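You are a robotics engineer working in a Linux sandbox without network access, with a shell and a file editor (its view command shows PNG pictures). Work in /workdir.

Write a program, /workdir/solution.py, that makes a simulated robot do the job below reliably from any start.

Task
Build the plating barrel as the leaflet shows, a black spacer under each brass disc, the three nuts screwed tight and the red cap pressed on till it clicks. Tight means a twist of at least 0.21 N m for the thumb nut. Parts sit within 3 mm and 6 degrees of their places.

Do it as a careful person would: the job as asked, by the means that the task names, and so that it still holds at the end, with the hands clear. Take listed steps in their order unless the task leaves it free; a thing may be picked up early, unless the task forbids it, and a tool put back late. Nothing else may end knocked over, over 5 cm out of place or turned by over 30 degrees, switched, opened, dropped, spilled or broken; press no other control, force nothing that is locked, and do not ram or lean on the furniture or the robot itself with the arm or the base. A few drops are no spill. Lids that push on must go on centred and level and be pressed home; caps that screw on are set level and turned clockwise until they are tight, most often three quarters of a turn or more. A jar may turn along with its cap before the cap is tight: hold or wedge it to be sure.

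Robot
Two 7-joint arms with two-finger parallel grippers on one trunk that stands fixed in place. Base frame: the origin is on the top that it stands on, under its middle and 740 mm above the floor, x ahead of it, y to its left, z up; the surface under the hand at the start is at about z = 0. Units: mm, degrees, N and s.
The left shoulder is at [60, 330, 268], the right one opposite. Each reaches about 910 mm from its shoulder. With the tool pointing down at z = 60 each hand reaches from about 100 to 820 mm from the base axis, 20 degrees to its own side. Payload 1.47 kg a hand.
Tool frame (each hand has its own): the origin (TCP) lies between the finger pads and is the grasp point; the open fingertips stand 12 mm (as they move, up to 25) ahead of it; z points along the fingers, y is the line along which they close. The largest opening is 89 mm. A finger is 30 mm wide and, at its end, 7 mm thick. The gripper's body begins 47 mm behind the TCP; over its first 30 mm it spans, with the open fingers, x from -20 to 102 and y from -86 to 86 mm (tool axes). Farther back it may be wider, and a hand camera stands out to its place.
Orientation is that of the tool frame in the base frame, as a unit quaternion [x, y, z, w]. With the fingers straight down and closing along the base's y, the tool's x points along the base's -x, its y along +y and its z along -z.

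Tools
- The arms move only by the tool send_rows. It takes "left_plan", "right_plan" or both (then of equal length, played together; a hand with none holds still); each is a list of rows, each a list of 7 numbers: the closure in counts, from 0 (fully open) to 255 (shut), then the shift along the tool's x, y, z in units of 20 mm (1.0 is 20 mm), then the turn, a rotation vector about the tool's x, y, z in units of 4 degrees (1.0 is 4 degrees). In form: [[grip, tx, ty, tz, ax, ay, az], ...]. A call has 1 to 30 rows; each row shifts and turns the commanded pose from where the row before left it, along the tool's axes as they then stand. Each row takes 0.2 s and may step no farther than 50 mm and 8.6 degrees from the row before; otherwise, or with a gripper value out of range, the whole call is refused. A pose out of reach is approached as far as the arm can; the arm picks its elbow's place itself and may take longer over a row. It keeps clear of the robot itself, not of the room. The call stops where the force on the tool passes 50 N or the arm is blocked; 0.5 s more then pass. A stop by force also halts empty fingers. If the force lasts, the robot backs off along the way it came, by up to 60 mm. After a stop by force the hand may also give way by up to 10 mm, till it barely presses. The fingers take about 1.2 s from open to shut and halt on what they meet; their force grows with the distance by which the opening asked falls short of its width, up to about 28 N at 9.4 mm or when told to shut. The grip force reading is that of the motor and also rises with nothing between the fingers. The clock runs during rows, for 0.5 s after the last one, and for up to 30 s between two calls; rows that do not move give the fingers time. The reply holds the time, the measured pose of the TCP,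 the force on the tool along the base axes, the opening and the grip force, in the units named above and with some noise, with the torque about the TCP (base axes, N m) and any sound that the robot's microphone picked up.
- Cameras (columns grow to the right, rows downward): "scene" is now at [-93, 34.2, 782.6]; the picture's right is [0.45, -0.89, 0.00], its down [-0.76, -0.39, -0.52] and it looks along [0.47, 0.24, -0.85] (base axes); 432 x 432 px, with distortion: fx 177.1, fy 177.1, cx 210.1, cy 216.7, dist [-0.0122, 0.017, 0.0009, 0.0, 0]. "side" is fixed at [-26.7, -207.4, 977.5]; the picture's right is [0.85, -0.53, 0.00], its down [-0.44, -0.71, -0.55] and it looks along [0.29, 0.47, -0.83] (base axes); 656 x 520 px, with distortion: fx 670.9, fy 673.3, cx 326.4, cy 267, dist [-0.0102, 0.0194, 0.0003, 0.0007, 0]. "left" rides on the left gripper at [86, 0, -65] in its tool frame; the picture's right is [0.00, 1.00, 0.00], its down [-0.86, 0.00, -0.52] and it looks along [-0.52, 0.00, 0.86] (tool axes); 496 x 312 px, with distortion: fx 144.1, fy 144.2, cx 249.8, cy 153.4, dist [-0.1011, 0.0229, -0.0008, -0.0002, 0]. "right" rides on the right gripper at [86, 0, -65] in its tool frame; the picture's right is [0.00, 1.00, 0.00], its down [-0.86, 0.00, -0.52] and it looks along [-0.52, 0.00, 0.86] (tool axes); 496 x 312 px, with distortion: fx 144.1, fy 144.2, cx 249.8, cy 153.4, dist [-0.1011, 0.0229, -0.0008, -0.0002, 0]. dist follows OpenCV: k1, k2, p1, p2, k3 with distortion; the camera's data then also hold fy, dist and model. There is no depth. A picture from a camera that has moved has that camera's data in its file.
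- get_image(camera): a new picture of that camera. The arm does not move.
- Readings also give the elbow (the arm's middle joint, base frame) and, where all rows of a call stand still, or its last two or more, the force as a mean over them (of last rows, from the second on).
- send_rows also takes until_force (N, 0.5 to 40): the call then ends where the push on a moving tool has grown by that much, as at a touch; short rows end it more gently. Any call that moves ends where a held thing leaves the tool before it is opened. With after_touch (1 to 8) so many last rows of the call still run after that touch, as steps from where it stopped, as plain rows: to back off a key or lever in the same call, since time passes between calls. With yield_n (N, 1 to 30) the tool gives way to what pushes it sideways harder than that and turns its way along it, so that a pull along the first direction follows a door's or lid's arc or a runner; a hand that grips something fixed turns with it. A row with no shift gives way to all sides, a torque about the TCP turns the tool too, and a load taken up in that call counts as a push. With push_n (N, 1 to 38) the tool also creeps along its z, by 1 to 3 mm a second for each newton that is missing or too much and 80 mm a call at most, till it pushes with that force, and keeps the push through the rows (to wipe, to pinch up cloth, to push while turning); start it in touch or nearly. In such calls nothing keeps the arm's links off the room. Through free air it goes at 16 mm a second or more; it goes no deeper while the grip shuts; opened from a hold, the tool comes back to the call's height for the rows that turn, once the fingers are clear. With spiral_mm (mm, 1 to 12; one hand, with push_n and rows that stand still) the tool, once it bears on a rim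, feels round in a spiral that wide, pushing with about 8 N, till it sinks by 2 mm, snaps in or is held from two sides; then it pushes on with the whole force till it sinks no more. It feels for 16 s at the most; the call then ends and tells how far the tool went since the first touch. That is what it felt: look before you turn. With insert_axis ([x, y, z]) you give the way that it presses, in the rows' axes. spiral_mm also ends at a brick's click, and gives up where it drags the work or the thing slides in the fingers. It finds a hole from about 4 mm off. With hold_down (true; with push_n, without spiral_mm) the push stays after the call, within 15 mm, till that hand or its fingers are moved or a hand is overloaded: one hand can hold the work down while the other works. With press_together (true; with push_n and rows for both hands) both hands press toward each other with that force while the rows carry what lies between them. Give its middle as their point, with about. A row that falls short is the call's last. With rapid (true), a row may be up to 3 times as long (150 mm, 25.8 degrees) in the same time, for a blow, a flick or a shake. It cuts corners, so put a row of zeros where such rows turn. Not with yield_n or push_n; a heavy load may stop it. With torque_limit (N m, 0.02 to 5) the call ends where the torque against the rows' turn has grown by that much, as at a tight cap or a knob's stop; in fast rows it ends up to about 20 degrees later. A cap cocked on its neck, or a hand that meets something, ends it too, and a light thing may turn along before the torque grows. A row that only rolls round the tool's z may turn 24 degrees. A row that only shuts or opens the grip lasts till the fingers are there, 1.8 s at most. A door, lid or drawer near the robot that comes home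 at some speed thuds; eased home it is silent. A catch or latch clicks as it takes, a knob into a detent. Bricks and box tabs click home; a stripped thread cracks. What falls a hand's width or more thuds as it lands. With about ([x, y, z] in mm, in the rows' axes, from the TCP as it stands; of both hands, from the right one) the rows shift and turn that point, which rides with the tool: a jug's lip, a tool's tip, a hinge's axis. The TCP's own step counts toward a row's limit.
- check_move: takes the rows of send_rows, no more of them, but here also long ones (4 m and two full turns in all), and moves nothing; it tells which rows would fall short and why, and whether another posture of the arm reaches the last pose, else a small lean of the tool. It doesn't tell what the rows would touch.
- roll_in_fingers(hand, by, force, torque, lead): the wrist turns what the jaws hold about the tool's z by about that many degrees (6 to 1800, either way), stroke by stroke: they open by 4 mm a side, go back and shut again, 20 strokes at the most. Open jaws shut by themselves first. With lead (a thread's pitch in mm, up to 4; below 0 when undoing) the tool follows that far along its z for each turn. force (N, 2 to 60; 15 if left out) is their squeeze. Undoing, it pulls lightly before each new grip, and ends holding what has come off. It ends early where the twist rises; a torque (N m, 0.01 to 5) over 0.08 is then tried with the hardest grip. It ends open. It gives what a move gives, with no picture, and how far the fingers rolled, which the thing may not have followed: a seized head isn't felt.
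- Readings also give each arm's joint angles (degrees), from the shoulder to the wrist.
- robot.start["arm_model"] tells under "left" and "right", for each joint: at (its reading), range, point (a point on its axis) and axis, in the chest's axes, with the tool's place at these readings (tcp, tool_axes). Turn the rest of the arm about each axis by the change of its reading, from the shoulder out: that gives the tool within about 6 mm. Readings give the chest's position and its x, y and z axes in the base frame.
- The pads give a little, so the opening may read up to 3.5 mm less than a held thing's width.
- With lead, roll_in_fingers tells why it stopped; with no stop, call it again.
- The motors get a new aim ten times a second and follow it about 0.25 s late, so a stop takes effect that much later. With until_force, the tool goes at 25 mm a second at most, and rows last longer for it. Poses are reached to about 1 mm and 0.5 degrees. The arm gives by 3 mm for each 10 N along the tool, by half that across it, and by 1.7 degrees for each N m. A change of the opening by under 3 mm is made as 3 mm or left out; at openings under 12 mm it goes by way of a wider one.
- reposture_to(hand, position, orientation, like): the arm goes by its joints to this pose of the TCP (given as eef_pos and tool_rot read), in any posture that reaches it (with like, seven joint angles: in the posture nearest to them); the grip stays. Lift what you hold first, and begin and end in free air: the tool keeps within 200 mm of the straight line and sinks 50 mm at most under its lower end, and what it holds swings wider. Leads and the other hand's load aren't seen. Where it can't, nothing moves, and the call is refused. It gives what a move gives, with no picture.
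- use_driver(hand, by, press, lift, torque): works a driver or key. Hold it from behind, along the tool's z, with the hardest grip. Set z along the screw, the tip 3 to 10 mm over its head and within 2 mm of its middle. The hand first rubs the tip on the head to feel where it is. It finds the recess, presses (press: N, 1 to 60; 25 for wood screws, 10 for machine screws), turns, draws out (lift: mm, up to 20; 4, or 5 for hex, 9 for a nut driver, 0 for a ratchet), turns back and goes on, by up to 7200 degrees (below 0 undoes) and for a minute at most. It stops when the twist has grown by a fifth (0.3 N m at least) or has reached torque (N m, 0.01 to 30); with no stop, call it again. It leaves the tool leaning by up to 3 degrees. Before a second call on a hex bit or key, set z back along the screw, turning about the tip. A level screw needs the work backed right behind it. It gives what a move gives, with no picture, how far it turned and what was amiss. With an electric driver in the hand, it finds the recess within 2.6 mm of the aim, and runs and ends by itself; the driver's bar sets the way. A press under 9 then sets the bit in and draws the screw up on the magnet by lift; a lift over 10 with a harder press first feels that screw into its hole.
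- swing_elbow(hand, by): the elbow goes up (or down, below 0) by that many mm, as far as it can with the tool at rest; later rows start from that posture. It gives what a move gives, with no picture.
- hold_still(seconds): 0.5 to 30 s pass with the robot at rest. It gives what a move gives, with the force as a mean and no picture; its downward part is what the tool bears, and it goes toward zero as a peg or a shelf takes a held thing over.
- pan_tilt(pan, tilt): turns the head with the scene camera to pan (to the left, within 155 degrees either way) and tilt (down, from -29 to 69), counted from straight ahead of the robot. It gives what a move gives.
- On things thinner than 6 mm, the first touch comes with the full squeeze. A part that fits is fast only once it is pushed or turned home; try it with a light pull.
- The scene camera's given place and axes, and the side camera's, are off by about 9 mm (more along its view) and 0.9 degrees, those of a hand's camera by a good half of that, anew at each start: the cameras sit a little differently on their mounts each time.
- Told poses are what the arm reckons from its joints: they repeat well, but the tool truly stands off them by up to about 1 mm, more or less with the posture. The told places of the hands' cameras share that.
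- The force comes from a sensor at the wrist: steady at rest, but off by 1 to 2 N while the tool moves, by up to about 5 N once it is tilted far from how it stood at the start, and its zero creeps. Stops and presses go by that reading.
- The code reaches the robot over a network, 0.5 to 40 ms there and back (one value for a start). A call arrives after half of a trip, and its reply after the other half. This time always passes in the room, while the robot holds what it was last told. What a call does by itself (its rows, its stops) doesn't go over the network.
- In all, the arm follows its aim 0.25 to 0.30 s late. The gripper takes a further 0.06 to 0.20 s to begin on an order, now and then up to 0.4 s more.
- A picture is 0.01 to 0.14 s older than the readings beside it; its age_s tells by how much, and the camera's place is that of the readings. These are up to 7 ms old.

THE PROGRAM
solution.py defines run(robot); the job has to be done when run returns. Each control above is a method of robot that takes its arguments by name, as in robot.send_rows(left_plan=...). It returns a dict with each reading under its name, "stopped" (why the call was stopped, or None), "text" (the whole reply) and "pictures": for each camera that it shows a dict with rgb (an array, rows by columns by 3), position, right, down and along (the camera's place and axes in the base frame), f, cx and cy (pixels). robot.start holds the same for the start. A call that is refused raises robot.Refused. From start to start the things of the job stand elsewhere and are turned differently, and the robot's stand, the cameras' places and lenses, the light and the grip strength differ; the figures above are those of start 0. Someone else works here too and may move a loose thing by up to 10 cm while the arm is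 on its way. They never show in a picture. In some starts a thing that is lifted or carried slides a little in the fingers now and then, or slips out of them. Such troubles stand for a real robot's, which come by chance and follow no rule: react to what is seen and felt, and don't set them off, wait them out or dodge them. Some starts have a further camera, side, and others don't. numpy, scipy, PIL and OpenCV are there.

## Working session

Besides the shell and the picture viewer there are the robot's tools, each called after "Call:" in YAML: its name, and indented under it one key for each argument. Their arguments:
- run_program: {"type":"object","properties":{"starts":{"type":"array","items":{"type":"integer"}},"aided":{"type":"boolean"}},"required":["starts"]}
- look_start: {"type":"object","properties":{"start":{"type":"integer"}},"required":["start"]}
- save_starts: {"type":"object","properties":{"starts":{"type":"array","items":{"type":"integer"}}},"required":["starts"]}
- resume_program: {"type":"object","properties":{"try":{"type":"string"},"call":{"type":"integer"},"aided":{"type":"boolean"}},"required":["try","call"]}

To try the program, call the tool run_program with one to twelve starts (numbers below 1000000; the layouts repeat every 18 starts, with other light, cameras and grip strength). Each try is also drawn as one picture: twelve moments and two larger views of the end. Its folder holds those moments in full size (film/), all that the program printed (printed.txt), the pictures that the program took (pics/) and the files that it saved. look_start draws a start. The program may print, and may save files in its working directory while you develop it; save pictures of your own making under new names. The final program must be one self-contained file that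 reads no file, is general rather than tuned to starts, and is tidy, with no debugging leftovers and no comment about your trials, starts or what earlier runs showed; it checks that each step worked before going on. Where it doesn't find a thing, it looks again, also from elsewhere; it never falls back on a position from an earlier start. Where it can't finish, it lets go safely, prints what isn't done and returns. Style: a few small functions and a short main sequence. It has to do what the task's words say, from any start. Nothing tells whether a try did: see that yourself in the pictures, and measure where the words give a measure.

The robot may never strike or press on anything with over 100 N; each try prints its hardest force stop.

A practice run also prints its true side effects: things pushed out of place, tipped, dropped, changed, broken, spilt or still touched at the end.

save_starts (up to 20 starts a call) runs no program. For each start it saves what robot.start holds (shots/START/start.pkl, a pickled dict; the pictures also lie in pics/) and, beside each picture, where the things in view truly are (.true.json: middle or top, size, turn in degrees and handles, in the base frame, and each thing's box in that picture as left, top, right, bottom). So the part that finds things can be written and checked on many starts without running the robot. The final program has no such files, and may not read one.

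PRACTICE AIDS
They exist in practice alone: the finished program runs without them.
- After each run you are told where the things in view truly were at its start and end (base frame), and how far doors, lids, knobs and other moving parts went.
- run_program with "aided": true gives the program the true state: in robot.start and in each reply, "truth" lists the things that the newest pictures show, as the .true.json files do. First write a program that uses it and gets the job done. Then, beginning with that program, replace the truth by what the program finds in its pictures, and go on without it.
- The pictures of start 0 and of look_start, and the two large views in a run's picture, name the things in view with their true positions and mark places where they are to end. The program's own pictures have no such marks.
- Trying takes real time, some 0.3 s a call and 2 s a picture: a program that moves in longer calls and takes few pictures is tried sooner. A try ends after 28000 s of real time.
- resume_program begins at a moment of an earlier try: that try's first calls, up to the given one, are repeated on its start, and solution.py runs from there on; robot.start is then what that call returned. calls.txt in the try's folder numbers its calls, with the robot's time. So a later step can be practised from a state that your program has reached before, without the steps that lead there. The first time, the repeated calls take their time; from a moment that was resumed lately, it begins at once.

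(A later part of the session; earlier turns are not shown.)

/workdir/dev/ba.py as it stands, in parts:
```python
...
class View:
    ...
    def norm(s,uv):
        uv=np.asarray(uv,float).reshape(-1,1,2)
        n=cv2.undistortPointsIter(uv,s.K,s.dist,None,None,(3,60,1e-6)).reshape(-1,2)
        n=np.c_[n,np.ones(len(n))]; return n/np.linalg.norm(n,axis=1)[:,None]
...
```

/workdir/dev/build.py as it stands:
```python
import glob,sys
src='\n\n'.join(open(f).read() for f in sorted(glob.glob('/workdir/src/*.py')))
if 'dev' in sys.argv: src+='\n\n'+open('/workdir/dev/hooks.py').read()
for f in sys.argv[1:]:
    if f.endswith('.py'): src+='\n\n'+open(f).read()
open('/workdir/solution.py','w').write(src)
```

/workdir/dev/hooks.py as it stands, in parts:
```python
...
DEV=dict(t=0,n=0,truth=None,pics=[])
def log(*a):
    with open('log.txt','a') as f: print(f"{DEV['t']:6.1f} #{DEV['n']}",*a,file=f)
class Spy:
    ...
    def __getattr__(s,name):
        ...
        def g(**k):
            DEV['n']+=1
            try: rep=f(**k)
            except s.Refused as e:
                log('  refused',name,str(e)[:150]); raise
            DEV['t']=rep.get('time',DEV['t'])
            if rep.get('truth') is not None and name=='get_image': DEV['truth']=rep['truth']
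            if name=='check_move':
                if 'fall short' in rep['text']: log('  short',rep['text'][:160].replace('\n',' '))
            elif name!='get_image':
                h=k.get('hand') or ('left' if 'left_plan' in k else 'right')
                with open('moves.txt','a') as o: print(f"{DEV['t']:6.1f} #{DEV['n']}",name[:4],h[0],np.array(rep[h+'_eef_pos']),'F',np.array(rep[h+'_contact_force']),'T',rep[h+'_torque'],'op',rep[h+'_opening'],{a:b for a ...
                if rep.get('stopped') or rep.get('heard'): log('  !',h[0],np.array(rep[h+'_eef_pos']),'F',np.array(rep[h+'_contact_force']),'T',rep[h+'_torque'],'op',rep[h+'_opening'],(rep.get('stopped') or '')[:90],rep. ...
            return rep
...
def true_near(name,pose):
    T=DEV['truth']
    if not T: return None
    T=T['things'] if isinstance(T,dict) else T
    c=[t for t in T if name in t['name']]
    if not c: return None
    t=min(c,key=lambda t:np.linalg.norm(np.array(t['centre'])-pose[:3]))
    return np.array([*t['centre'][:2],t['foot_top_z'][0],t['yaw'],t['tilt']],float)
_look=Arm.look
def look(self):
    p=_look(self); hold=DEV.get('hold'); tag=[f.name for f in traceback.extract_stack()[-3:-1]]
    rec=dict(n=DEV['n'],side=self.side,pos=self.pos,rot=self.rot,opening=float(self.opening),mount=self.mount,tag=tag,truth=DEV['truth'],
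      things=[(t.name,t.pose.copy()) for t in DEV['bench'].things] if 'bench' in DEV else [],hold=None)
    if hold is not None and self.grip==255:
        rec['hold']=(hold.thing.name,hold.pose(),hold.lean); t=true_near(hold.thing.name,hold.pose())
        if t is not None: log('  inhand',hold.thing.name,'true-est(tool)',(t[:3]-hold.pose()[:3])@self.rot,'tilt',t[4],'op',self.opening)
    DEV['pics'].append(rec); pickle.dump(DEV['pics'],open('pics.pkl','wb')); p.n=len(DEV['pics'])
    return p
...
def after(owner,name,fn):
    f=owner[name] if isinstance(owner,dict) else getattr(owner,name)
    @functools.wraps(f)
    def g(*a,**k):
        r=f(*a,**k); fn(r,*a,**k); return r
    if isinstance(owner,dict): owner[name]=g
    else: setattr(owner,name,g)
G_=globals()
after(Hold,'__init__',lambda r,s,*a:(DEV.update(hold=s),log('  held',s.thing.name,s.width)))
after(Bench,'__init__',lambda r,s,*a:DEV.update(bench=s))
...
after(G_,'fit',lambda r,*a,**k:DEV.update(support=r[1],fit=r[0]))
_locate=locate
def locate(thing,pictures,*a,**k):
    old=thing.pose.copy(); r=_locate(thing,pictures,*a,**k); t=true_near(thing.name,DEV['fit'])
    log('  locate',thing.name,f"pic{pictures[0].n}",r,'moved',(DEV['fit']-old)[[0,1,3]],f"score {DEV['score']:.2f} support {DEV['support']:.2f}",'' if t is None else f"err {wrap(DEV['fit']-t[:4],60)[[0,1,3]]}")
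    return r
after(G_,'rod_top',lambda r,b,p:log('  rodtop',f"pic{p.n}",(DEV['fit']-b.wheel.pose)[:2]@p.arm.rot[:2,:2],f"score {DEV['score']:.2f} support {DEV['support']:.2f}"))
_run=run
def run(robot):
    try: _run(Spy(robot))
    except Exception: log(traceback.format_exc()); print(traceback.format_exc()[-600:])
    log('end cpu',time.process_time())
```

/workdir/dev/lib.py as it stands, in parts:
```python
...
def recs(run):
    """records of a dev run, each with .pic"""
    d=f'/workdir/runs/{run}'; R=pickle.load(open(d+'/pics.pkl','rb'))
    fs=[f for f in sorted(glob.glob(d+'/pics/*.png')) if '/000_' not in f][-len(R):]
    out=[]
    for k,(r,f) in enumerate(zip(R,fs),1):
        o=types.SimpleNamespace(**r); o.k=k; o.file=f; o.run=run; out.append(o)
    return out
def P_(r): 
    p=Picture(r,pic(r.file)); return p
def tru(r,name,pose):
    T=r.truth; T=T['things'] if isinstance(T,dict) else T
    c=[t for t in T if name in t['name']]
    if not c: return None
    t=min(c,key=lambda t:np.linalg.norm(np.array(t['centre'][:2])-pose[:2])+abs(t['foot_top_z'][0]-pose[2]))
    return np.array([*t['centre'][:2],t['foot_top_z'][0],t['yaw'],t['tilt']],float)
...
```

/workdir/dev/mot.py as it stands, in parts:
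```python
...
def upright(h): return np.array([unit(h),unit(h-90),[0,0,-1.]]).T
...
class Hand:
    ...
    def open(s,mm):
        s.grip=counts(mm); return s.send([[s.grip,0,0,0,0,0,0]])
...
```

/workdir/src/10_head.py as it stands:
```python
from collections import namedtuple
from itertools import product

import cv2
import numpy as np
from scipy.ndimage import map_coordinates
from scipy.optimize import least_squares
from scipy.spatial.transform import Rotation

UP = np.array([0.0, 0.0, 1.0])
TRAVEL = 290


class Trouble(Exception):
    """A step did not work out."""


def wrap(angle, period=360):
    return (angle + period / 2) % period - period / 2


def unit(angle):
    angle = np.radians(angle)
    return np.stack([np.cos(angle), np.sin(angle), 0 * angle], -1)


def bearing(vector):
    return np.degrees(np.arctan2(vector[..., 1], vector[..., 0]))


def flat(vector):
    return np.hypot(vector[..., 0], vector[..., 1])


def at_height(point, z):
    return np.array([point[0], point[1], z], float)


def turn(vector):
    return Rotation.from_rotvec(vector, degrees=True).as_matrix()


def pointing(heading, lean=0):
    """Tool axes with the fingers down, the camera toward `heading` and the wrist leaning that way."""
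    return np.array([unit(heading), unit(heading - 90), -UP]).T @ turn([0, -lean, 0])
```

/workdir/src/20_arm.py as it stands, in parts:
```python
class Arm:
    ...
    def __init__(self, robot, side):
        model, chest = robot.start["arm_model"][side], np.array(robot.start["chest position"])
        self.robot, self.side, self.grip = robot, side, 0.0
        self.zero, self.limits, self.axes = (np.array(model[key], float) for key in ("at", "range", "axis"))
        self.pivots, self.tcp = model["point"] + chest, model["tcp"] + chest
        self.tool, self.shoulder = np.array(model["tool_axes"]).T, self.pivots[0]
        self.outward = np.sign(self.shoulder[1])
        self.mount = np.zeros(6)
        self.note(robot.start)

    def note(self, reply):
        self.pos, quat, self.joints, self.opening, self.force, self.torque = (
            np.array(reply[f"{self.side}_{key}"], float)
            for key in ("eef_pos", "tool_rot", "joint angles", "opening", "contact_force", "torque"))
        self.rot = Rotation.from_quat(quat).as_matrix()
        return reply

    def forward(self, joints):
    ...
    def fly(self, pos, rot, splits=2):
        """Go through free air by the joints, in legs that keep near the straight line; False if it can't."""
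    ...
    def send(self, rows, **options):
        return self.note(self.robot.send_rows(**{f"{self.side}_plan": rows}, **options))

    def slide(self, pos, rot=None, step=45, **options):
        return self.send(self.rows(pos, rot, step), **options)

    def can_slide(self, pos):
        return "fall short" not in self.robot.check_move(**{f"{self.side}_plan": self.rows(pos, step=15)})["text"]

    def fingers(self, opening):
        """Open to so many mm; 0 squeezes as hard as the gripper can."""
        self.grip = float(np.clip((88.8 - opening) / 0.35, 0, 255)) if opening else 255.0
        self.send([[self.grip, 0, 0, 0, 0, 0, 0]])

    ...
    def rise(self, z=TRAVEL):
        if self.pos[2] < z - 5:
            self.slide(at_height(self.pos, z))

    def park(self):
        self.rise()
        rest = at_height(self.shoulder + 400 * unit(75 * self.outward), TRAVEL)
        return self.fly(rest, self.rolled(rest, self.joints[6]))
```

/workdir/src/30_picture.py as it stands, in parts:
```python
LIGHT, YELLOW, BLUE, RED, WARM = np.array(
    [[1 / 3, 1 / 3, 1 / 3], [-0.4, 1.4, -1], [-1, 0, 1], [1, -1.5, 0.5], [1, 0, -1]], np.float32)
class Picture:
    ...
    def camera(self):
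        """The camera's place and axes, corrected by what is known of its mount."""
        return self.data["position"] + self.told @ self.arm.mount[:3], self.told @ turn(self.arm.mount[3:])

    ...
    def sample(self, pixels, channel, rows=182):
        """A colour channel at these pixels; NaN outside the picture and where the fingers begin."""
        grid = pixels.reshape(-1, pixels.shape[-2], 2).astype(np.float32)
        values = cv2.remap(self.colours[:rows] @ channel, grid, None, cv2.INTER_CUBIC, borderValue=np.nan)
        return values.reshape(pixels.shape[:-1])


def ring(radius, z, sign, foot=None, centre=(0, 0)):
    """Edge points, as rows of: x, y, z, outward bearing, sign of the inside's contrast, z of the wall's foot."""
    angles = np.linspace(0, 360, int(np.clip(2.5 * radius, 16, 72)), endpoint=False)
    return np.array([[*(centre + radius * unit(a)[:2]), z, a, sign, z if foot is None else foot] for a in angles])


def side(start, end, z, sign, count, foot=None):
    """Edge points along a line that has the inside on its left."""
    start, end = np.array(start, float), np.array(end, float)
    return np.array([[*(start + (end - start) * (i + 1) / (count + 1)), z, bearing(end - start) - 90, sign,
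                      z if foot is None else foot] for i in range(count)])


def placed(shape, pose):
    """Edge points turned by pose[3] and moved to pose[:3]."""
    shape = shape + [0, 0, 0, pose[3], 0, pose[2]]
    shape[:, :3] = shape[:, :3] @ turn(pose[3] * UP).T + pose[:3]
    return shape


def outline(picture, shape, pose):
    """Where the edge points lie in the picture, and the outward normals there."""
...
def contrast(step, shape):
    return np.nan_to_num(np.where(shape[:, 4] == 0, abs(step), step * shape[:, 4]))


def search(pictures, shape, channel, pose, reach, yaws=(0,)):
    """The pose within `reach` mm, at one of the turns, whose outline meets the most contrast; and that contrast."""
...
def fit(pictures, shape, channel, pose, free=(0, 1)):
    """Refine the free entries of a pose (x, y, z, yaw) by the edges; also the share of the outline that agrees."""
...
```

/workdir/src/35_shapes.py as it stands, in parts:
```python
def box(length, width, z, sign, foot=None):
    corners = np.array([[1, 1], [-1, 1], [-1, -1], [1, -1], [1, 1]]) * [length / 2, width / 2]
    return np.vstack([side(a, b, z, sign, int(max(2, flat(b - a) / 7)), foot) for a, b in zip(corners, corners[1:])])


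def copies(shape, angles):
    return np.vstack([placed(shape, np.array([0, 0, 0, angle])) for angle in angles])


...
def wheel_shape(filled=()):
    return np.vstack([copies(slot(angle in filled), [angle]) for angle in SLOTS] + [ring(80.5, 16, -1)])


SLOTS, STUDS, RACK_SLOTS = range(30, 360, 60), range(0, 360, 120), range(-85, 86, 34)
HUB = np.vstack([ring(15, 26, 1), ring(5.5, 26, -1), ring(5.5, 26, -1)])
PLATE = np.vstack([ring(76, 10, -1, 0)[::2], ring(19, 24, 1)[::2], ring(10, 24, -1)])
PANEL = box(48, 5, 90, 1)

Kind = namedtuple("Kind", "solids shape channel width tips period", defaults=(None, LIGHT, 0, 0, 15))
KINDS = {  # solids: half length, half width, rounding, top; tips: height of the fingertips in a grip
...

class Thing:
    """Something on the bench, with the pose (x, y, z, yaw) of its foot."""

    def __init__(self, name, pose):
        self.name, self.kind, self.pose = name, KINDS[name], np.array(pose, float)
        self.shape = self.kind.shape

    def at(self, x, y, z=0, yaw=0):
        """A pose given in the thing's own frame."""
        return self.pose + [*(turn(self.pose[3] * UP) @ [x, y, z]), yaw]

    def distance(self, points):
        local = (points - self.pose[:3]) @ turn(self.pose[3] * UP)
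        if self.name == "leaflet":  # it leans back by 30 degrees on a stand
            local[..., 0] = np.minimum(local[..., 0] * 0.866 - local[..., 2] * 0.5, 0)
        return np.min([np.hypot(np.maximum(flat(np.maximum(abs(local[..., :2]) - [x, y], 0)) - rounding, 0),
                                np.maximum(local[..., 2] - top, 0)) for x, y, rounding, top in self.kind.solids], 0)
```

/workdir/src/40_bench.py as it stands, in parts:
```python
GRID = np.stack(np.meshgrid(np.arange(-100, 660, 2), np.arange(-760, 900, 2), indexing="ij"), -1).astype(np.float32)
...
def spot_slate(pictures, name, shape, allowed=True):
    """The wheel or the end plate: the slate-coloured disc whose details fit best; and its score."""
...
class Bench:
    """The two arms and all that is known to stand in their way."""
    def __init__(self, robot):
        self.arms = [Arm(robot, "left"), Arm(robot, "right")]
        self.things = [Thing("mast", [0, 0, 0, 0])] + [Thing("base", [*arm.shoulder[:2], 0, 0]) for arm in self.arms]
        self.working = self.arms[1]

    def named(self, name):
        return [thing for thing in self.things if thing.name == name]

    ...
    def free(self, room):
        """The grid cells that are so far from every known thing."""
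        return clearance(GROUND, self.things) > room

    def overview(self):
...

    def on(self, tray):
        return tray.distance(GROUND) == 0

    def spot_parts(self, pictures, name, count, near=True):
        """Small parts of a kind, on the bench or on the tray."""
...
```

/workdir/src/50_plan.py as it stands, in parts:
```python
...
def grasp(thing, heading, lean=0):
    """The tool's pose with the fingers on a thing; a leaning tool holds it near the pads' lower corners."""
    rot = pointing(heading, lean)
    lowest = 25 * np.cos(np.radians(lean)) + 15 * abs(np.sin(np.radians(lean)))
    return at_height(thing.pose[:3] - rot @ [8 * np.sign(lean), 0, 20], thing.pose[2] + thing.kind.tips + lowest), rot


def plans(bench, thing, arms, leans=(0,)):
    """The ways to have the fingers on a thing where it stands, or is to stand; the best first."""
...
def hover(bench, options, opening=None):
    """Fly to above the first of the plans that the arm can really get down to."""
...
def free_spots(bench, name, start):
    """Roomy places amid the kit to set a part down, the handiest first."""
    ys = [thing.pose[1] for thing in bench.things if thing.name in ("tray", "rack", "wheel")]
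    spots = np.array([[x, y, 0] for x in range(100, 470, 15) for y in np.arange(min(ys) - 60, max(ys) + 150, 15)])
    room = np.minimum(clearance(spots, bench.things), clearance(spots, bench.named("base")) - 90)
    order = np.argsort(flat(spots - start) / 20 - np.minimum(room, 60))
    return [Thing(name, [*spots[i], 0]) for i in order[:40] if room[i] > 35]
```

View /workdir/view/a.png

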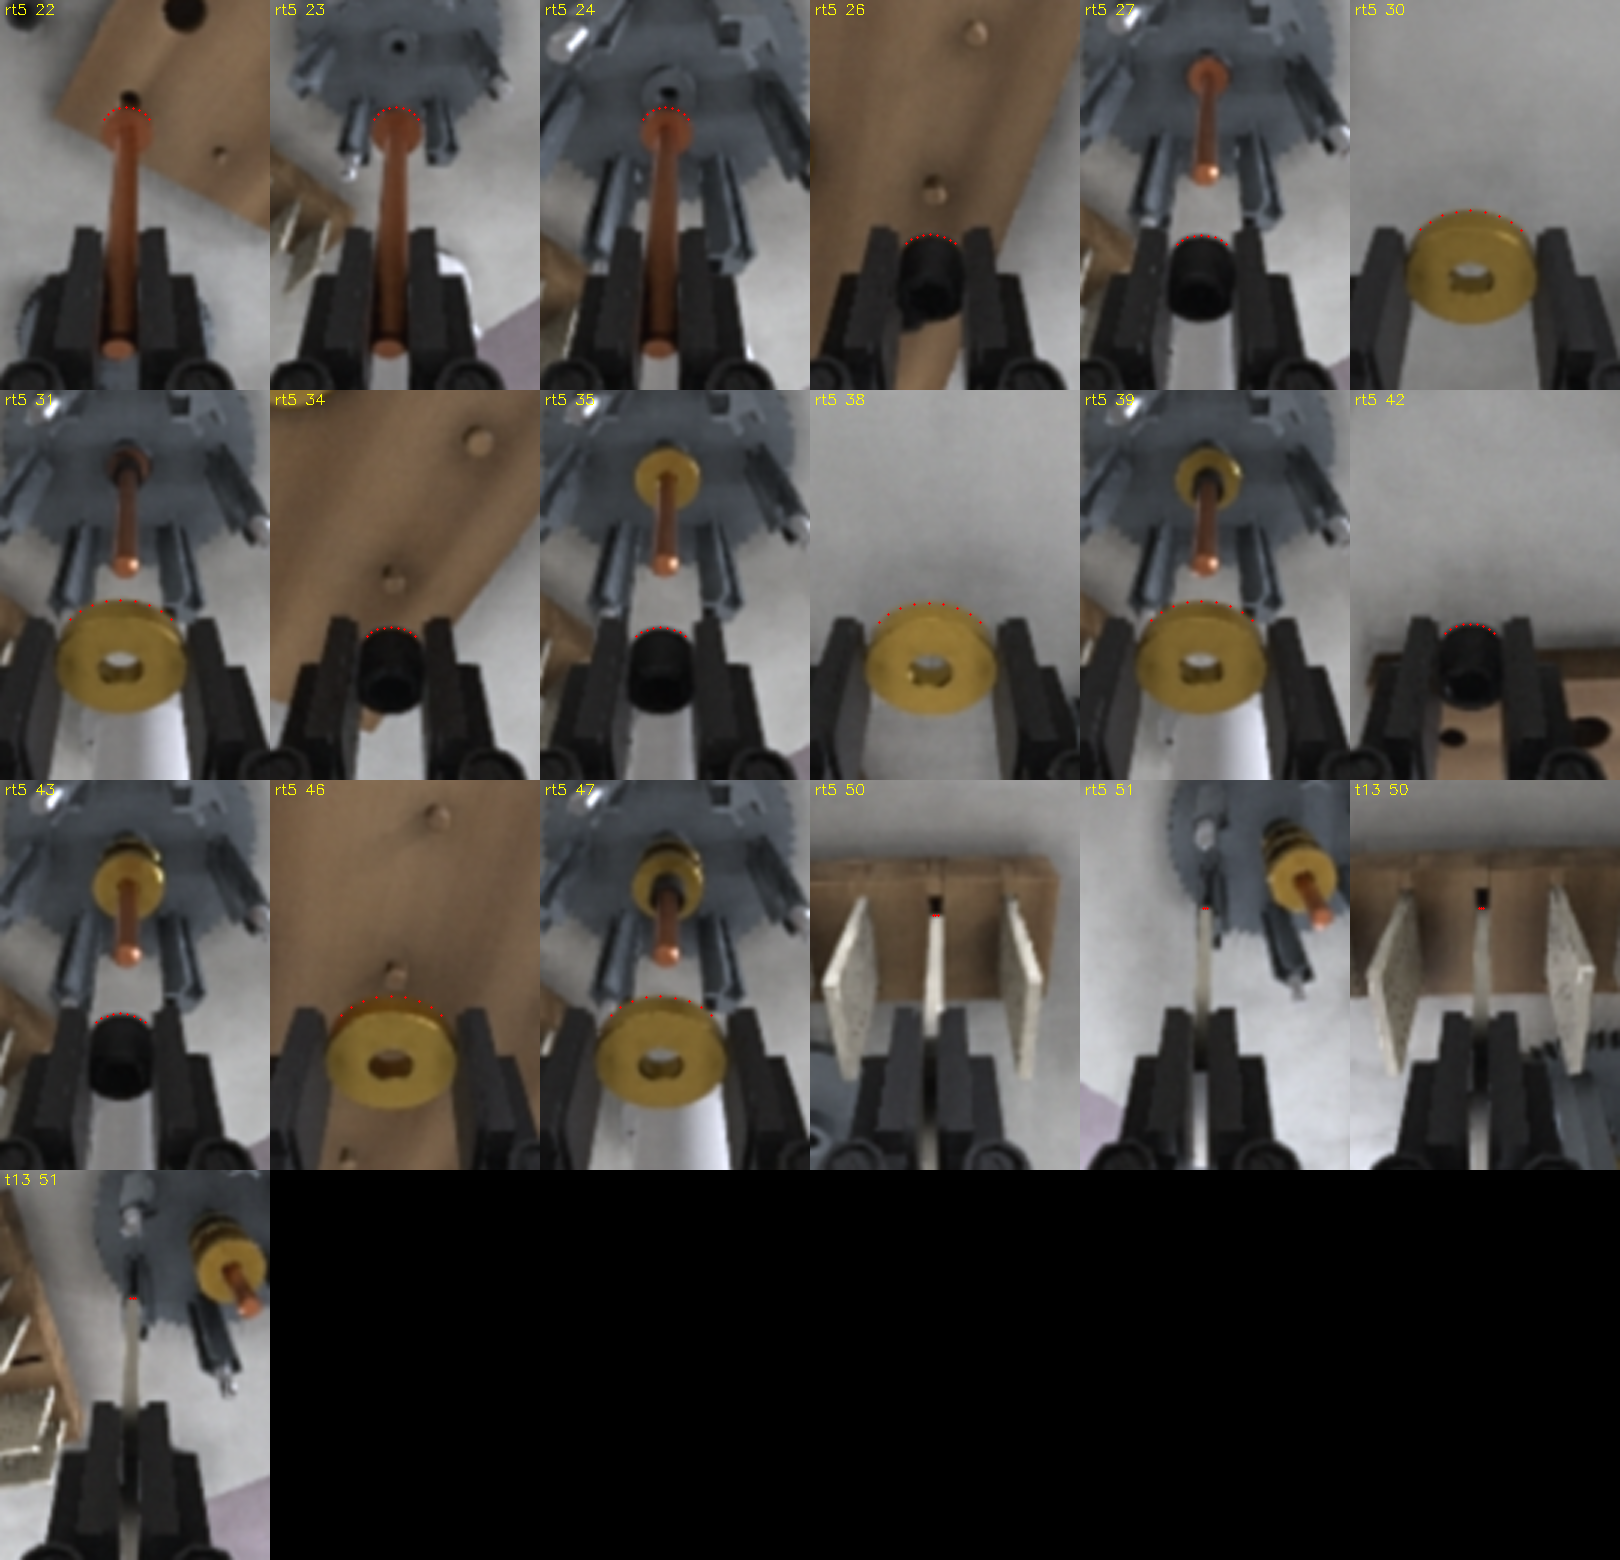

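```bash
cd /workdir && python3 - <<'E'
import re
def sub(f,a,b):
    s=open(f).read(); assert s.count(a)==1,(f,a,s.count(a)); open(f,'w').write(s.replace(a,b))
sub('src/10_head.py','''    """A step did not work out."""
''','''    """A step did not work out."""


class Lost(Trouble):
    """A thing is not where it was thought to be."""

    def __init__(self, thing):
        super().__init__(f"the {thing.name} is not where it should be")
        self.thing = thing
''')
sub('src/20_arm.py','self.robot, self.side, self.grip = robot, side, 0.0','self.robot, self.side, self.grip, self.heard = robot, side, 0.0, ""')
sub('src/20_arm.py','''        self.rot = Rotation.from_quat(quat).as_matrix()
''','''        self.rot = Rotation.from_quat(quat).as_matrix()
        self.heard += reply.get("heard") or ""
''')
sub('src/20_arm.py','''    def can_slide(''','''    def lower(self, pos, speed=25, force=6):
        """Go down gently; False if something is in the way."""
        start, legs = self.pos, int(np.ceil(np.linalg.norm(pos - self.pos) / (6 * speed)))
        return not any(self.slide(start + (pos - start) * (leg + 1) / legs, step=speed / 5, until_force=force)["stopped"]
                       for leg in range(legs))

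    def roll(self, angle, step=24, advance=0, **options):
        """Turn clockwise about the tool's own axis while going so many mm along it."""
        count = int(np.clip(np.ceil(abs(angle) / step), 1, 30))
        return self.send([[self.grip, 0, 0, advance / count / 20, 0, 0, angle / count / 4]] * count, **options)

    def twist(self):
        """The steady torque against a clockwise turn."""
        return np.mean([self.note(self.robot.hold_still(seconds=0.5))[f"{self.side}_torque"][2] for _ in range(3)])

    def can_slide(''')
sub('src/30_picture.py','''def side(start''','''def arc(radius, z, sign):
    """The part of a ring's edge points that faces along x."""
    return np.array([[*radius * unit(a)[:2], z, a, sign, z] for a in np.linspace(-50, 50, 9)])


def side(start''')
s=open('src/35_shapes.py').read()
a=s.index('Kind = namedtuple'); b=s.index('class Thing')
s=s[:a]+'''# solids: half length, half width, rounding, top; tips: height of the fingertips in a grip; lip: its edge as seen in a grip
Kind = namedtuple("Kind", "solids shape channel width tips lip period", defaults=(None, LIGHT, 0, 0, None, 15))
KINDS = {
    "mast": Kind([(0, 0, 52, 900)]),
    "base": Kind([(0, 0, 72, 300)]),
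    "leaflet": Kind([(0, 215, 0, 275)], np.vstack([side((0, 210), (0, -210), 3, 1, 40), side((0, -210), (14, -210), 3, 1, 4),
                                                   side((14, 210), (0, 210), 3, 1, 4)])),
    "tray": Kind([(115, 95, 0, 18)], box(230, 190, 18, 1), WARM),
    "rack": Kind([(35, 108, 0, 30)], box(70, 216, 30, 1), WARM, period=180),
    "wheel": Kind([(0, 0, 81, 16), (0, 0, 68, 131), (0, 0, 10, 160)], np.vstack([wheel_shape(), HUB]), period=120),
    "plate": Kind([(0, 0, 76, 10), (0, 0, 19, 24)], np.vstack([PLATE, copies(ring(5, 10, -1, centre=(61.5, 0)), STUDS)]),
                  LIGHT, 37.5, 11.5, arc(76, 10, -1), 120),
    "panel": Kind([(24, 2.5, 0, 90)], PANEL, LIGHT, 4.8, 76, side((23.5, -2), (23.5, 2), 0, 1, 3), 180),
    "rod": Kind([(0, 0, 12, 14), (0, 0, 5, 131)], np.vstack([ring(4.5, 130, 1), ring(12, 13, 1, 10)]), RED, 10, 104,
                arc(11.5, 10, 1)),
    "spacer": Kind([(0, 0, 9, 16)], ring(9, 16, -1, 0), LIGHT, 18, 2.5, arc(8.3, 0, -1)),
    "disc": Kind([(0, 0, 18, 8)], np.vstack([ring(18, 8, 1, 0), ring(5.5, 8, -1)]), YELLOW, 36, 1, arc(17.3, 0, 1)),
    "nut": Kind([(0, 0, 15, 16)], ring(15, 16, 1, 0), BLUE, 29.6, 3.5, arc(14, 0, 1)),
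    "bush": Kind([(0, 0, 16, 22)], np.vstack([ring(16, 22, 1, 18), ring(5.5, 22, -1)]), LIGHT, 32, 14, arc(9, 0, 1)),
    "cap": Kind([(0, 0, 9.5, 20)], ring(9.5, 20, 1, 0), RED, 18.8, 7, arc(9, 0, 1)),
}


'''+s[b:]
open('src/35_shapes.py','w').write(s)
sub('src/40_bench.py','self.working = self.arms[1]','self.working, self.hold = self.arms[1], None')
sub('src/40_bench.py','''    def on(self, tray):''','''    def views(self, centre):
        """Pictures of a place from several sides, and then, if more are asked for, of the whole bench."""
        arm, pictures = self.working, []
        arm.rise()
        for roll in (-100, 0, 100):
            heading = bearing(centre - arm.shoulder) + roll
            out = centre - 30 * unit(heading) - arm.shoulder
            if arm.fly(at_height(arm.shoulder + unit(bearing(out)) * np.clip(flat(out), 220, 600), TRAVEL), pointing(heading)):
                pictures.append(arm.look())
        if pictures:
            yield pictures, flat(GRID - centre[:2]) < 150
        yield pictures + self.overview(), True

    def find_again(self, thing):
        """Look for a thing that has been moved or dropped."""
        if thing in self.things:
            self.things.remove(thing)
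        for pictures, near in self.views(thing.pose[:3]):
            if thing.name in ("wheel", "plate"):
                found, score = spot_slate(pictures, thing.name, thing.shape, near & self.free(60))
            else:
                found, score = max(self.spot_parts(pictures, thing.name, 1, near), key=lambda one: one[1])
            if score > 0.27:
                turned = wrap(found.pose[3] - thing.pose[3], 60 if thing is self.wheel else 360)
                thing.pose = np.r_[found.pose[:3], thing.pose[3] + turned]
                return self.things.append(thing)
        raise Trouble(f"the {thing.name} is nowhere to be seen")

    def on(self, tray):''')
E
cat > src/60_handle.py <<'E'
FEEL = [(0, 0), (1.3, 0), (-1.3, 0), (0, 1.3), (0, -1.3), (2.6, 0), (-2.6, 0), (1.5, 1.5), (-1.5, -1.5), (1.5, -1.5),
        (-1.5, 1.5), (0, 2.6), (0, -2.6)]


class Hold:
    """A thing between the fingers, and how it sits there."""

    def __init__(self, bench, arm, thing, lean):
        self.bench, self.arm, self.thing, self.lean, self.width = bench, arm, thing, lean, float(arm.opening)
        self.offset = (thing.pose[:3] - arm.pos) @ arm.rot * [1, 0, 1]
        self.twist = wrap(thing.pose[3] - bearing(arm.rot[:, 0]), 120) * (thing.name == "plate")
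        bench.things.remove(thing)
        bench.hold = self

    def pose(self):
        return np.array([*(self.arm.pos + self.arm.rot @ self.offset), bearing(self.arm.rot[:, 0]) + self.twist])

    def tool(self, pose, z):
        """The tool's pose that puts the thing's foot at height z over a pose."""
        rot = pointing(pose[3] - self.twist, self.lean)
        return at_height(pose, z) - rot @ self.offset, rot

    def lower(self, pose, z, speed, force):
        return self.arm.lower(at_height(pose, z) - self.arm.rot @ self.offset, speed, force)

    def check(self):
        if self.arm.opening < self.width - 2.5:
            self.bench.hold = None
            raise Lost(self.thing)

    def measure(self, picture):
        """See how far along the pads the thing sits, by the lower edge that faces the camera."""
        kind, shifts, scores = self.thing.kind, np.arange(-14, 14.1, 0.2), []
        for shift in shifts:
            pixels, normals = outline(picture, kind.lip, self.pose() + [*shift * self.arm.rot[:, 0], -self.twist])
            inside, outside = (picture.sample(pixels + way * normals, kind.channel, 230) for way in (-0.7, 0.7))
            scores.append(contrast(inside - outside, kind.lip).mean() / (1 + abs(shift) / 15))
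        shift = shifts[np.argmax(scores)]
        if max(scores) > 0.03 and (abs(shift) > 1.5 or self.thing.name == "panel"):
            self.offset[0] += shift
        return shift, max(scores)

    def release(self):
        self.arm.fingers(max(14, self.width + 9))
        self.bench.hold = None
        self.arm.slide(self.arm.pos + 20 * UP, step=10)


def locate(thing, pictures, reach=14):
    """Bring a thing's pose up to date from pictures that should show it."""
    turning = thing.kind.period > 15
    pose = search(pictures, thing.shape, thing.kind.channel, thing.pose, reach, (-4, -2, 0, 2, 4) if turning else (0,))[0]
    pose, support = fit(pictures, thing.shape, thing.kind.channel, pose, (0, 1, 3) if turning else (0, 1))
    if support < 0.2:
        raise Lost(thing)
    thing.pose = pose


def locate_panels(bench, picture):
    """Seen edge on, a panel's ends are unclear: its place along the slot is taken from the rack."""
    rack = bench.named("rack")[0]
    slots = [(panel.pose - rack.pose)[:3] @ unit(rack.pose[3] + 90) for panel in bench.named("panel")]
    rack.shape = box(70, 216, 30, 1, 0)
    locate(rack, [picture], 10)
    for panel, y in zip(bench.named("panel"), slots):
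        panel.pose = fit([picture], PANEL, LIGHT, rack.at(0, y, 8), ())[0] if 0 else rack.at(0, y, 8)


def pick(bench, options):
    _, arm, thing, heading, lean = hover(bench, options, options[0].thing.kind.width + 14)
    arm.slide(grasp(thing, heading, lean)[0] + 55 * UP, step=30)
    turned = thing.pose[3]
    if thing.name == "panel":
        locate_panels(bench, arm.look())
    else:
        locate(thing, [arm.look()])
    pos, rot = grasp(thing, heading + thing.pose[3] - turned, lean)
    arm.slide(pos + 30 * UP, rot, step=10)
    if arm.lower(pos):
        arm.fingers(0)
        if abs(arm.opening - thing.kind.width) < 2:
            hold = Hold(bench, arm, thing, lean)
            arm.slide(arm.pos + 30 * UP, step=8)
            arm.rise()
            return hold.check()
        arm.fingers(thing.kind.width + 14)
    arm.slide(arm.pos + 30 * UP, step=10)
    raise Lost(thing)


def set_aside(bench, arms):
    """Stand the held part where one of these arms can take it upright."""
    hold = bench.hold
    options = [plan for spot in free_spots(bench, hold.thing.name, hold.arm.pos) if plans(bench, spot, arms)
               for plan in plans(bench, spot, [hold.arm], [hold.lean])[:1]]
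    plan = hover(bench, options)
    hold.thing.pose = plan.thing.pose + [0, 0, 0, plan.heading]
    hold.arm.slide(*hold.tool(hold.thing.pose, 25), step=30)
    hold.lower(hold.thing.pose, 0, 12, 5)
    hold.check()
    bench.things.append(hold.thing)
    hold.release()


def routes(bench, goal):
    """The ways to pick up a part for this place, the best first; and the arms that can set it there."""
    onward = {plan.arm: plan.cost for plan in plans(bench, goal, bench.arms)[::-1]}
    leans = (0, 20, -20, 35, -35) if goal.name in ("spacer", "disc", "nut", "bush", "cap") else (0,)
    options = [plan for thing in bench.named(goal.name) for plan in plans(bench, thing, bench.arms, leans)]
    if not options or not onward:
        raise Trouble(f"no way to bring the {goal.name}")
    return sorted(options, key=lambda plan: plan.cost + (12 if plan.lean else onward.get(plan.arm, 12))), list(onward)


def fetch(bench, name, place):
    """Get a part into a hand and above its place (x, y, z, yaw) on the wheel; gives the place as the hand is turned."""
    goal = Thing(name, bench.wheel.at(*place))
    if not bench.hold:
        options, arms = routes(bench, goal)
        pick(bench, options)
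        if bench.hold.lean or bench.hold.arm not in arms:
            set_aside(bench, arms)
            pick(bench, plans(bench, bench.things[-1], arms))
    plan = hover(bench, plans(bench, goal, [bench.hold.arm]))
    bench.hold.check()
    return (*place[:3], plan.heading - bench.wheel.pose[3])


def sight(bench, place, z):
    """Come down to height z over the place; see where exactly it is, and how the part sits in the fingers."""
    hold = bench.hold
    hold.arm.slide(at_height(hold.arm.pos, z), step=30)
    hold.check()
    picture = hold.arm.look()
    if hold.thing.name != "plate":
        locate(bench.wheel, [picture])
    hold.measure(picture)
    return bench.wheel.at(*place)


def enter(hold, pose, rim, depth=5):
    """Bring the thing's foot in past a rim at that height, feeling about for the way in."""
    hold.arm.slide(*hold.tool(pose, min(rim + 15, hold.pose()[2])), step=15)
    for shift in FEEL:
        aim = pose + [*(hold.arm.rot @ [*shift, 0]), 0]
        if hold.lower(aim, rim + 2.5, 15, 4) and hold.lower(aim, rim - depth, 7, 4):
            return aim
        hold.arm.slide(hold.arm.pos + 5 * UP, step=5)
        hold.check()
    raise Trouble(f"the {hold.thing.name} will not go in")


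def seat(hold, pose):
    """Lower the thing to its pose and let go."""
    hold.lower(pose, pose[2] + 3, 25, 8)
    hold.lower(pose, pose[2] - 0.5, 7, 5)
    hold.check()
    if hold.pose()[2] > pose[2] + 2:
        raise Trouble(f"the {hold.thing.name} will not go home")
    hold.release()


def confirm(bench, name, place):
    """Look whether the part just let go of sits in its place on the wheel."""
    arm = bench.working
    arm.rise(215)
    picture = arm.look()
    locate(bench.wheel, [picture])
    return fit([picture], KINDS[name].shape, KINDS[name].channel, bench.wheel.at(*place), (2,))
E
sed -i 's/fit(\[picture\], PANEL, LIGHT, rack.at(0, y, 8), ())\[0\] if 0 else //' src/60_handle.py
cat > src/70_steps.py <<'E'
PITCH, TIGHT = 1.25, 0.21


def fit_rod(bench):
    place = fetch(bench, "rod", (0, 0, 16, 0))
    bench.hold.arm.slide(*bench.hold.tool(sight(bench, place, TRAVEL), 150))
    seat(bench.hold, enter(bench.hold, sight(bench, place, 190), 26))
    bench.wheel.shape = wheel_shape()
    confirm(bench, "rod", place)


def thread(bench, name, z):
    """Slip a spacer or a disc over the rod, as far down as the hand can follow it; it slides the rest of the way."""
    place = fetch(bench, name, (0, 0, max(z, 78.5), 0))
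    seat(bench.hold, enter(bench.hold, sight(bench, place, 220), 147))
    confirm(bench, name, (0, 0, z, 0))


def fit_panel(bench, angle):
    place = fetch(bench, "panel", (*52 * unit(angle)[:2], 16, angle + 90))
    seat(bench.hold, enter(bench.hold, sight(bench, place, 255), 107.5))
    bench.wheel.shape = wheel_shape(SLOTS[:SLOTS.index(angle) + 1])
    confirm(bench, "panel", place)


def fit_plate(bench):
    """The plate hides the wheel from the hand that holds it, so that hand looks at the wheel first."""
    goal = Thing("plate", bench.wheel.at(0, 0, 107.5))
    if not bench.hold:
        options, arms = routes(bench, goal)
        arm = hover(bench, plans(bench, goal, [options[0].arm] if options[0].arm in arms else arms)).arm
        arm.slide(at_height(arm.pos, 200), step=30)
        locate(bench.wheel, [arm.look()])
    place = fetch(bench, "plate", (0, 0, 107.5, 0))
    seat(bench.hold, enter(bench.hold, sight(bench, place, 200), 131))
    bench.wheel.shape = np.vstack([placed(PLATE, [0, 0, 107.5, 0]), copies(ring(4, 131, 1, centre=(61.5, 0)), STUDS)])
    confirm(bench, "plate", place)


def sweep(bench, arm, pose):
    """The widest clockwise turn that the hand has room for at a nut: its first heading and its angle."""
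    middle = bearing(pose[:3] - arm.shoulder)
    rolls = np.sort([wrap(plan.heading - middle) for plan in plans(bench, Thing("nut", pose), [arm])])
    rolls = max(np.split(rolls, np.flatnonzero(np.diff(rolls) > 16) + 1), key=len)
    return middle + rolls[-1], rolls[-1] - rolls[0]


def run_down(bench, arm, pose):
    """Spin the nut down its stud, stroke by stroke, till it bears on the plate."""
    first, angle = sweep(bench, arm, pose)
    top, turned = arm.pos[2], 0
    stroke = angle - wrap(first - bearing(arm.rot[:, 0]) - angle / 2) - angle / 2
    while turned < 3600:
        slow = turned + stroke > 1900
        stroke = min(stroke, 240) if slow else stroke
        if arm.roll(stroke, 8 if slow else 24, stroke * PITCH / 360, torque_limit=0.1)["stopped"] and turned > 900:
            return
        turned, stroke = turned + stroke, angle
        arm.fingers(40)
        arm.roll(-wrap(first - bearing(arm.rot[:, 0]) - angle / 2) - angle / 2)
        arm.slide(at_height(pose, top - min(turned * PITCH / 360, 5)), pointing(first), step=5)
        arm.fingers(0)
    raise Trouble("the nut does not take the thread")


def fit_nut(bench, angle):
    place = fetch(bench, "nut", (*61.5 * unit(angle)[:2], 117.5, 0))
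    hold = bench.hold
    pose = enter(hold, sight(bench, place, 215), 131, 4)
    hold.lower(pose, 120, 7, 3)
    run_down(bench, hold.arm, pose)
    for _ in range(12):
        hold.arm.roll(3)
        if hold.arm.twist() > TIGHT + 0.09:
            break
    hold.release()
    confirm(bench, "nut", place)


def fit_bush(bench):
    """The fingers meet the hub before the bush is home, so their tips push it the last bit."""
    place = fetch(bench, "bush", (0, 0, 118, 0))
    arm = bench.hold.arm
    pose = enter(bench.hold, enter(bench.hold, sight(bench, place, 225), 147), 131)
    seat(bench.hold, pose)
    arm.fingers(14)
    arm.lower(at_height(pose, 156), 7, 8)
    if arm.pos[2] > 162:
        raise Trouble("the bush will not go home")
    confirm(bench, "bush", (0, 0, 113, 0))


def fit_cap(bench):
    place = fetch(bench, "cap", (0, 0, 139, 0))
    hold = bench.hold
    hold.arm.heard = ""
    pose = enter(hold, sight(bench, place, 225), 147, 2.5)
    for force in (12, 20, 30):
        hold.lower(pose, hold.pose()[2] - 12, 7, force)
        if "snap" in hold.arm.heard:
            hold.release()
            return confirm(bench, "cap", place)
    raise Trouble("the cap does not click")
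E
cat > src/90_main.py <<'E'
def persist(bench, step, *details):
    """Do a step; when something has been moved or dropped, find it and try again."""
    for _ in range(4):
        try:
            return step(bench, *details)
        except Lost as lost:
            bench.find_again(lost.thing)
    step(bench, *details)


def run(robot):
    steps = [("finding the parts", Bench.survey), ("rod", fit_rod)]
    for layer in range(3):
        steps += [(f"spacer {layer + 1}", thread, "spacer", 30 + 24 * layer), (f"disc {layer + 1}", thread, "disc", 46 + 24 * layer)]
    steps += [(f"panel {count}", fit_panel, angle) for count, angle in enumerate(SLOTS, 1)] + [("end plate", fit_plate)]
    steps += [(f"nut {count}", fit_nut, angle) for count, angle in enumerate(STUDS, 1)] + [("bush", fit_bush), ("cap", fit_cap)]
    bench = Bench(robot)
    try:
        while steps:
            persist(bench, *steps[0][1:])
            steps.pop(0)
        print("The plating barrel is built.")
    except (Trouble, robot.Refused) as trouble:
        print(f"Stopped because {trouble}. Not done: {', '.join(step[0] for step in steps)}.")
    bench.working.park()
E
python3 - <<'E'
s=open('/workdir/dev/hooks.py').read()
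s=s.replace("p=_look(self); hold=DEV.get('hold');","p=_look(self); hold=DEV['bench'].hold;")
s=s.replace("(DEV.update(hold=s),log('  held',s.thing.name,s.width))","log('  held',s.thing.name,s.width)")
a=s.index('_locate=locate'); b=s.index('_run=run')
s=s[:a]+'''_locate=locate
def locate(thing,pictures,*a,**k):
    old=thing.pose.copy()
    try: _locate(thing,pictures,*a,**k)
    finally:
        t=true_near(thing.name,DEV['fit'])
        log('  locate',thing.name,f"pic{pictures[0].n}",'moved',(DEV['fit']-old)[[0,1,3]],f"score {DEV['score']:.2f} support {DEV['support']:.2f}",'' if t is None else f"err {wrap(DEV['fit']-t[:4],60)[[0,1,3]]}")
after(Hold,'measure',lambda r,s,p:log('  measure',s.thing.name,f"pic{p.n} shift {r[0]:.1f} score {r[1]:.2f}"))
after(Arm,'twist',lambda r,s:log(f"  twist {r:.3f} h={bearing(s.rot[:,0]):.1f}"))
after(G_,'sweep',lambda r,*a:log('  sweep',np.array(r)))
after(G_,'confirm',lambda r,b,name,place:log('  confirm',name,f"dz {r[0][2]-place[2]:.1f} support {r[1]:.2f}",'true',true_near(name,b.wheel.at(*place))))
after(Bench,'find_again',lambda r,s,t:log('FOUND',t.name,t.pose,f"true {true_near(t.name,t.pose)}"))
_init=Trouble.__init__
def _ti(s,*a): _init(s,*a); log('TROUBLE',*a,[f.name for f in traceback.extract_stack()[-5:-1]])
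Trouble.__init__=_ti
'''+s[b:]
s=s.replace("elif name!='get_image':\n                h=k.get('hand') or ('left' if 'left_plan' in k else 'right')","elif name!='get_image':\n                h=k.get('hand') or ('left' if 'left_plan' in k else 'right' if 'right_plan' in k else DEV['bench'].working.side)")
open('/workdir/dev/hooks.py','w').write(s)
E
python3 dev/build.py dev && python3 -c "import solution" && cd dev && cat > t22.py <<'E'
from lib import *
for run in('023_start5','023_start13','023_start9'):
    r=recs(run)[20]; p=P_(r); th=[Thing(*x) for x in r.things]; rod=[t for t in th if t.name=='rod'][0]
    locate(rod,[p]); print((rod.pose[:3]-tru(r,'rod',rod.pose)[:3])@r.rot)
E
python3 t22.py
```

```text
[ 0.44  0.24 -0.  ]
[-0.47 -0.23  0.  ]
[ 0.81 -0.61  0.  ]
```

```bash
cd /workdir && cat > dev/ed.py <<'E'
def sub(f,a,b):
    f='/workdir/'+f; s=open(f).read(); assert s.count(a)==1,(f,a,s.count(a)); open(f,'w').write(s.replace(a,b))
E
cd dev && python3 - <<'E'
from ed import sub
sub('src/20_arm.py','''step=24, advance=0, **options):
        """Turn clockwise about the tool's own axis while going so many mm along it."""''','''step=24, **options):
        """Turn clockwise about the tool's own axis."""''')
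sub('src/20_arm.py','0, 0, advance / count / 20, 0, 0, angle','0, 0, 0, 0, 0, angle')
sub('src/70_steps.py','stroke * PITCH / 360, torque_limit=0.1','push_n=3, torque_limit=0.1')
E
cd .. && python3 dev/build.py dev
```

```text
(no output)
```

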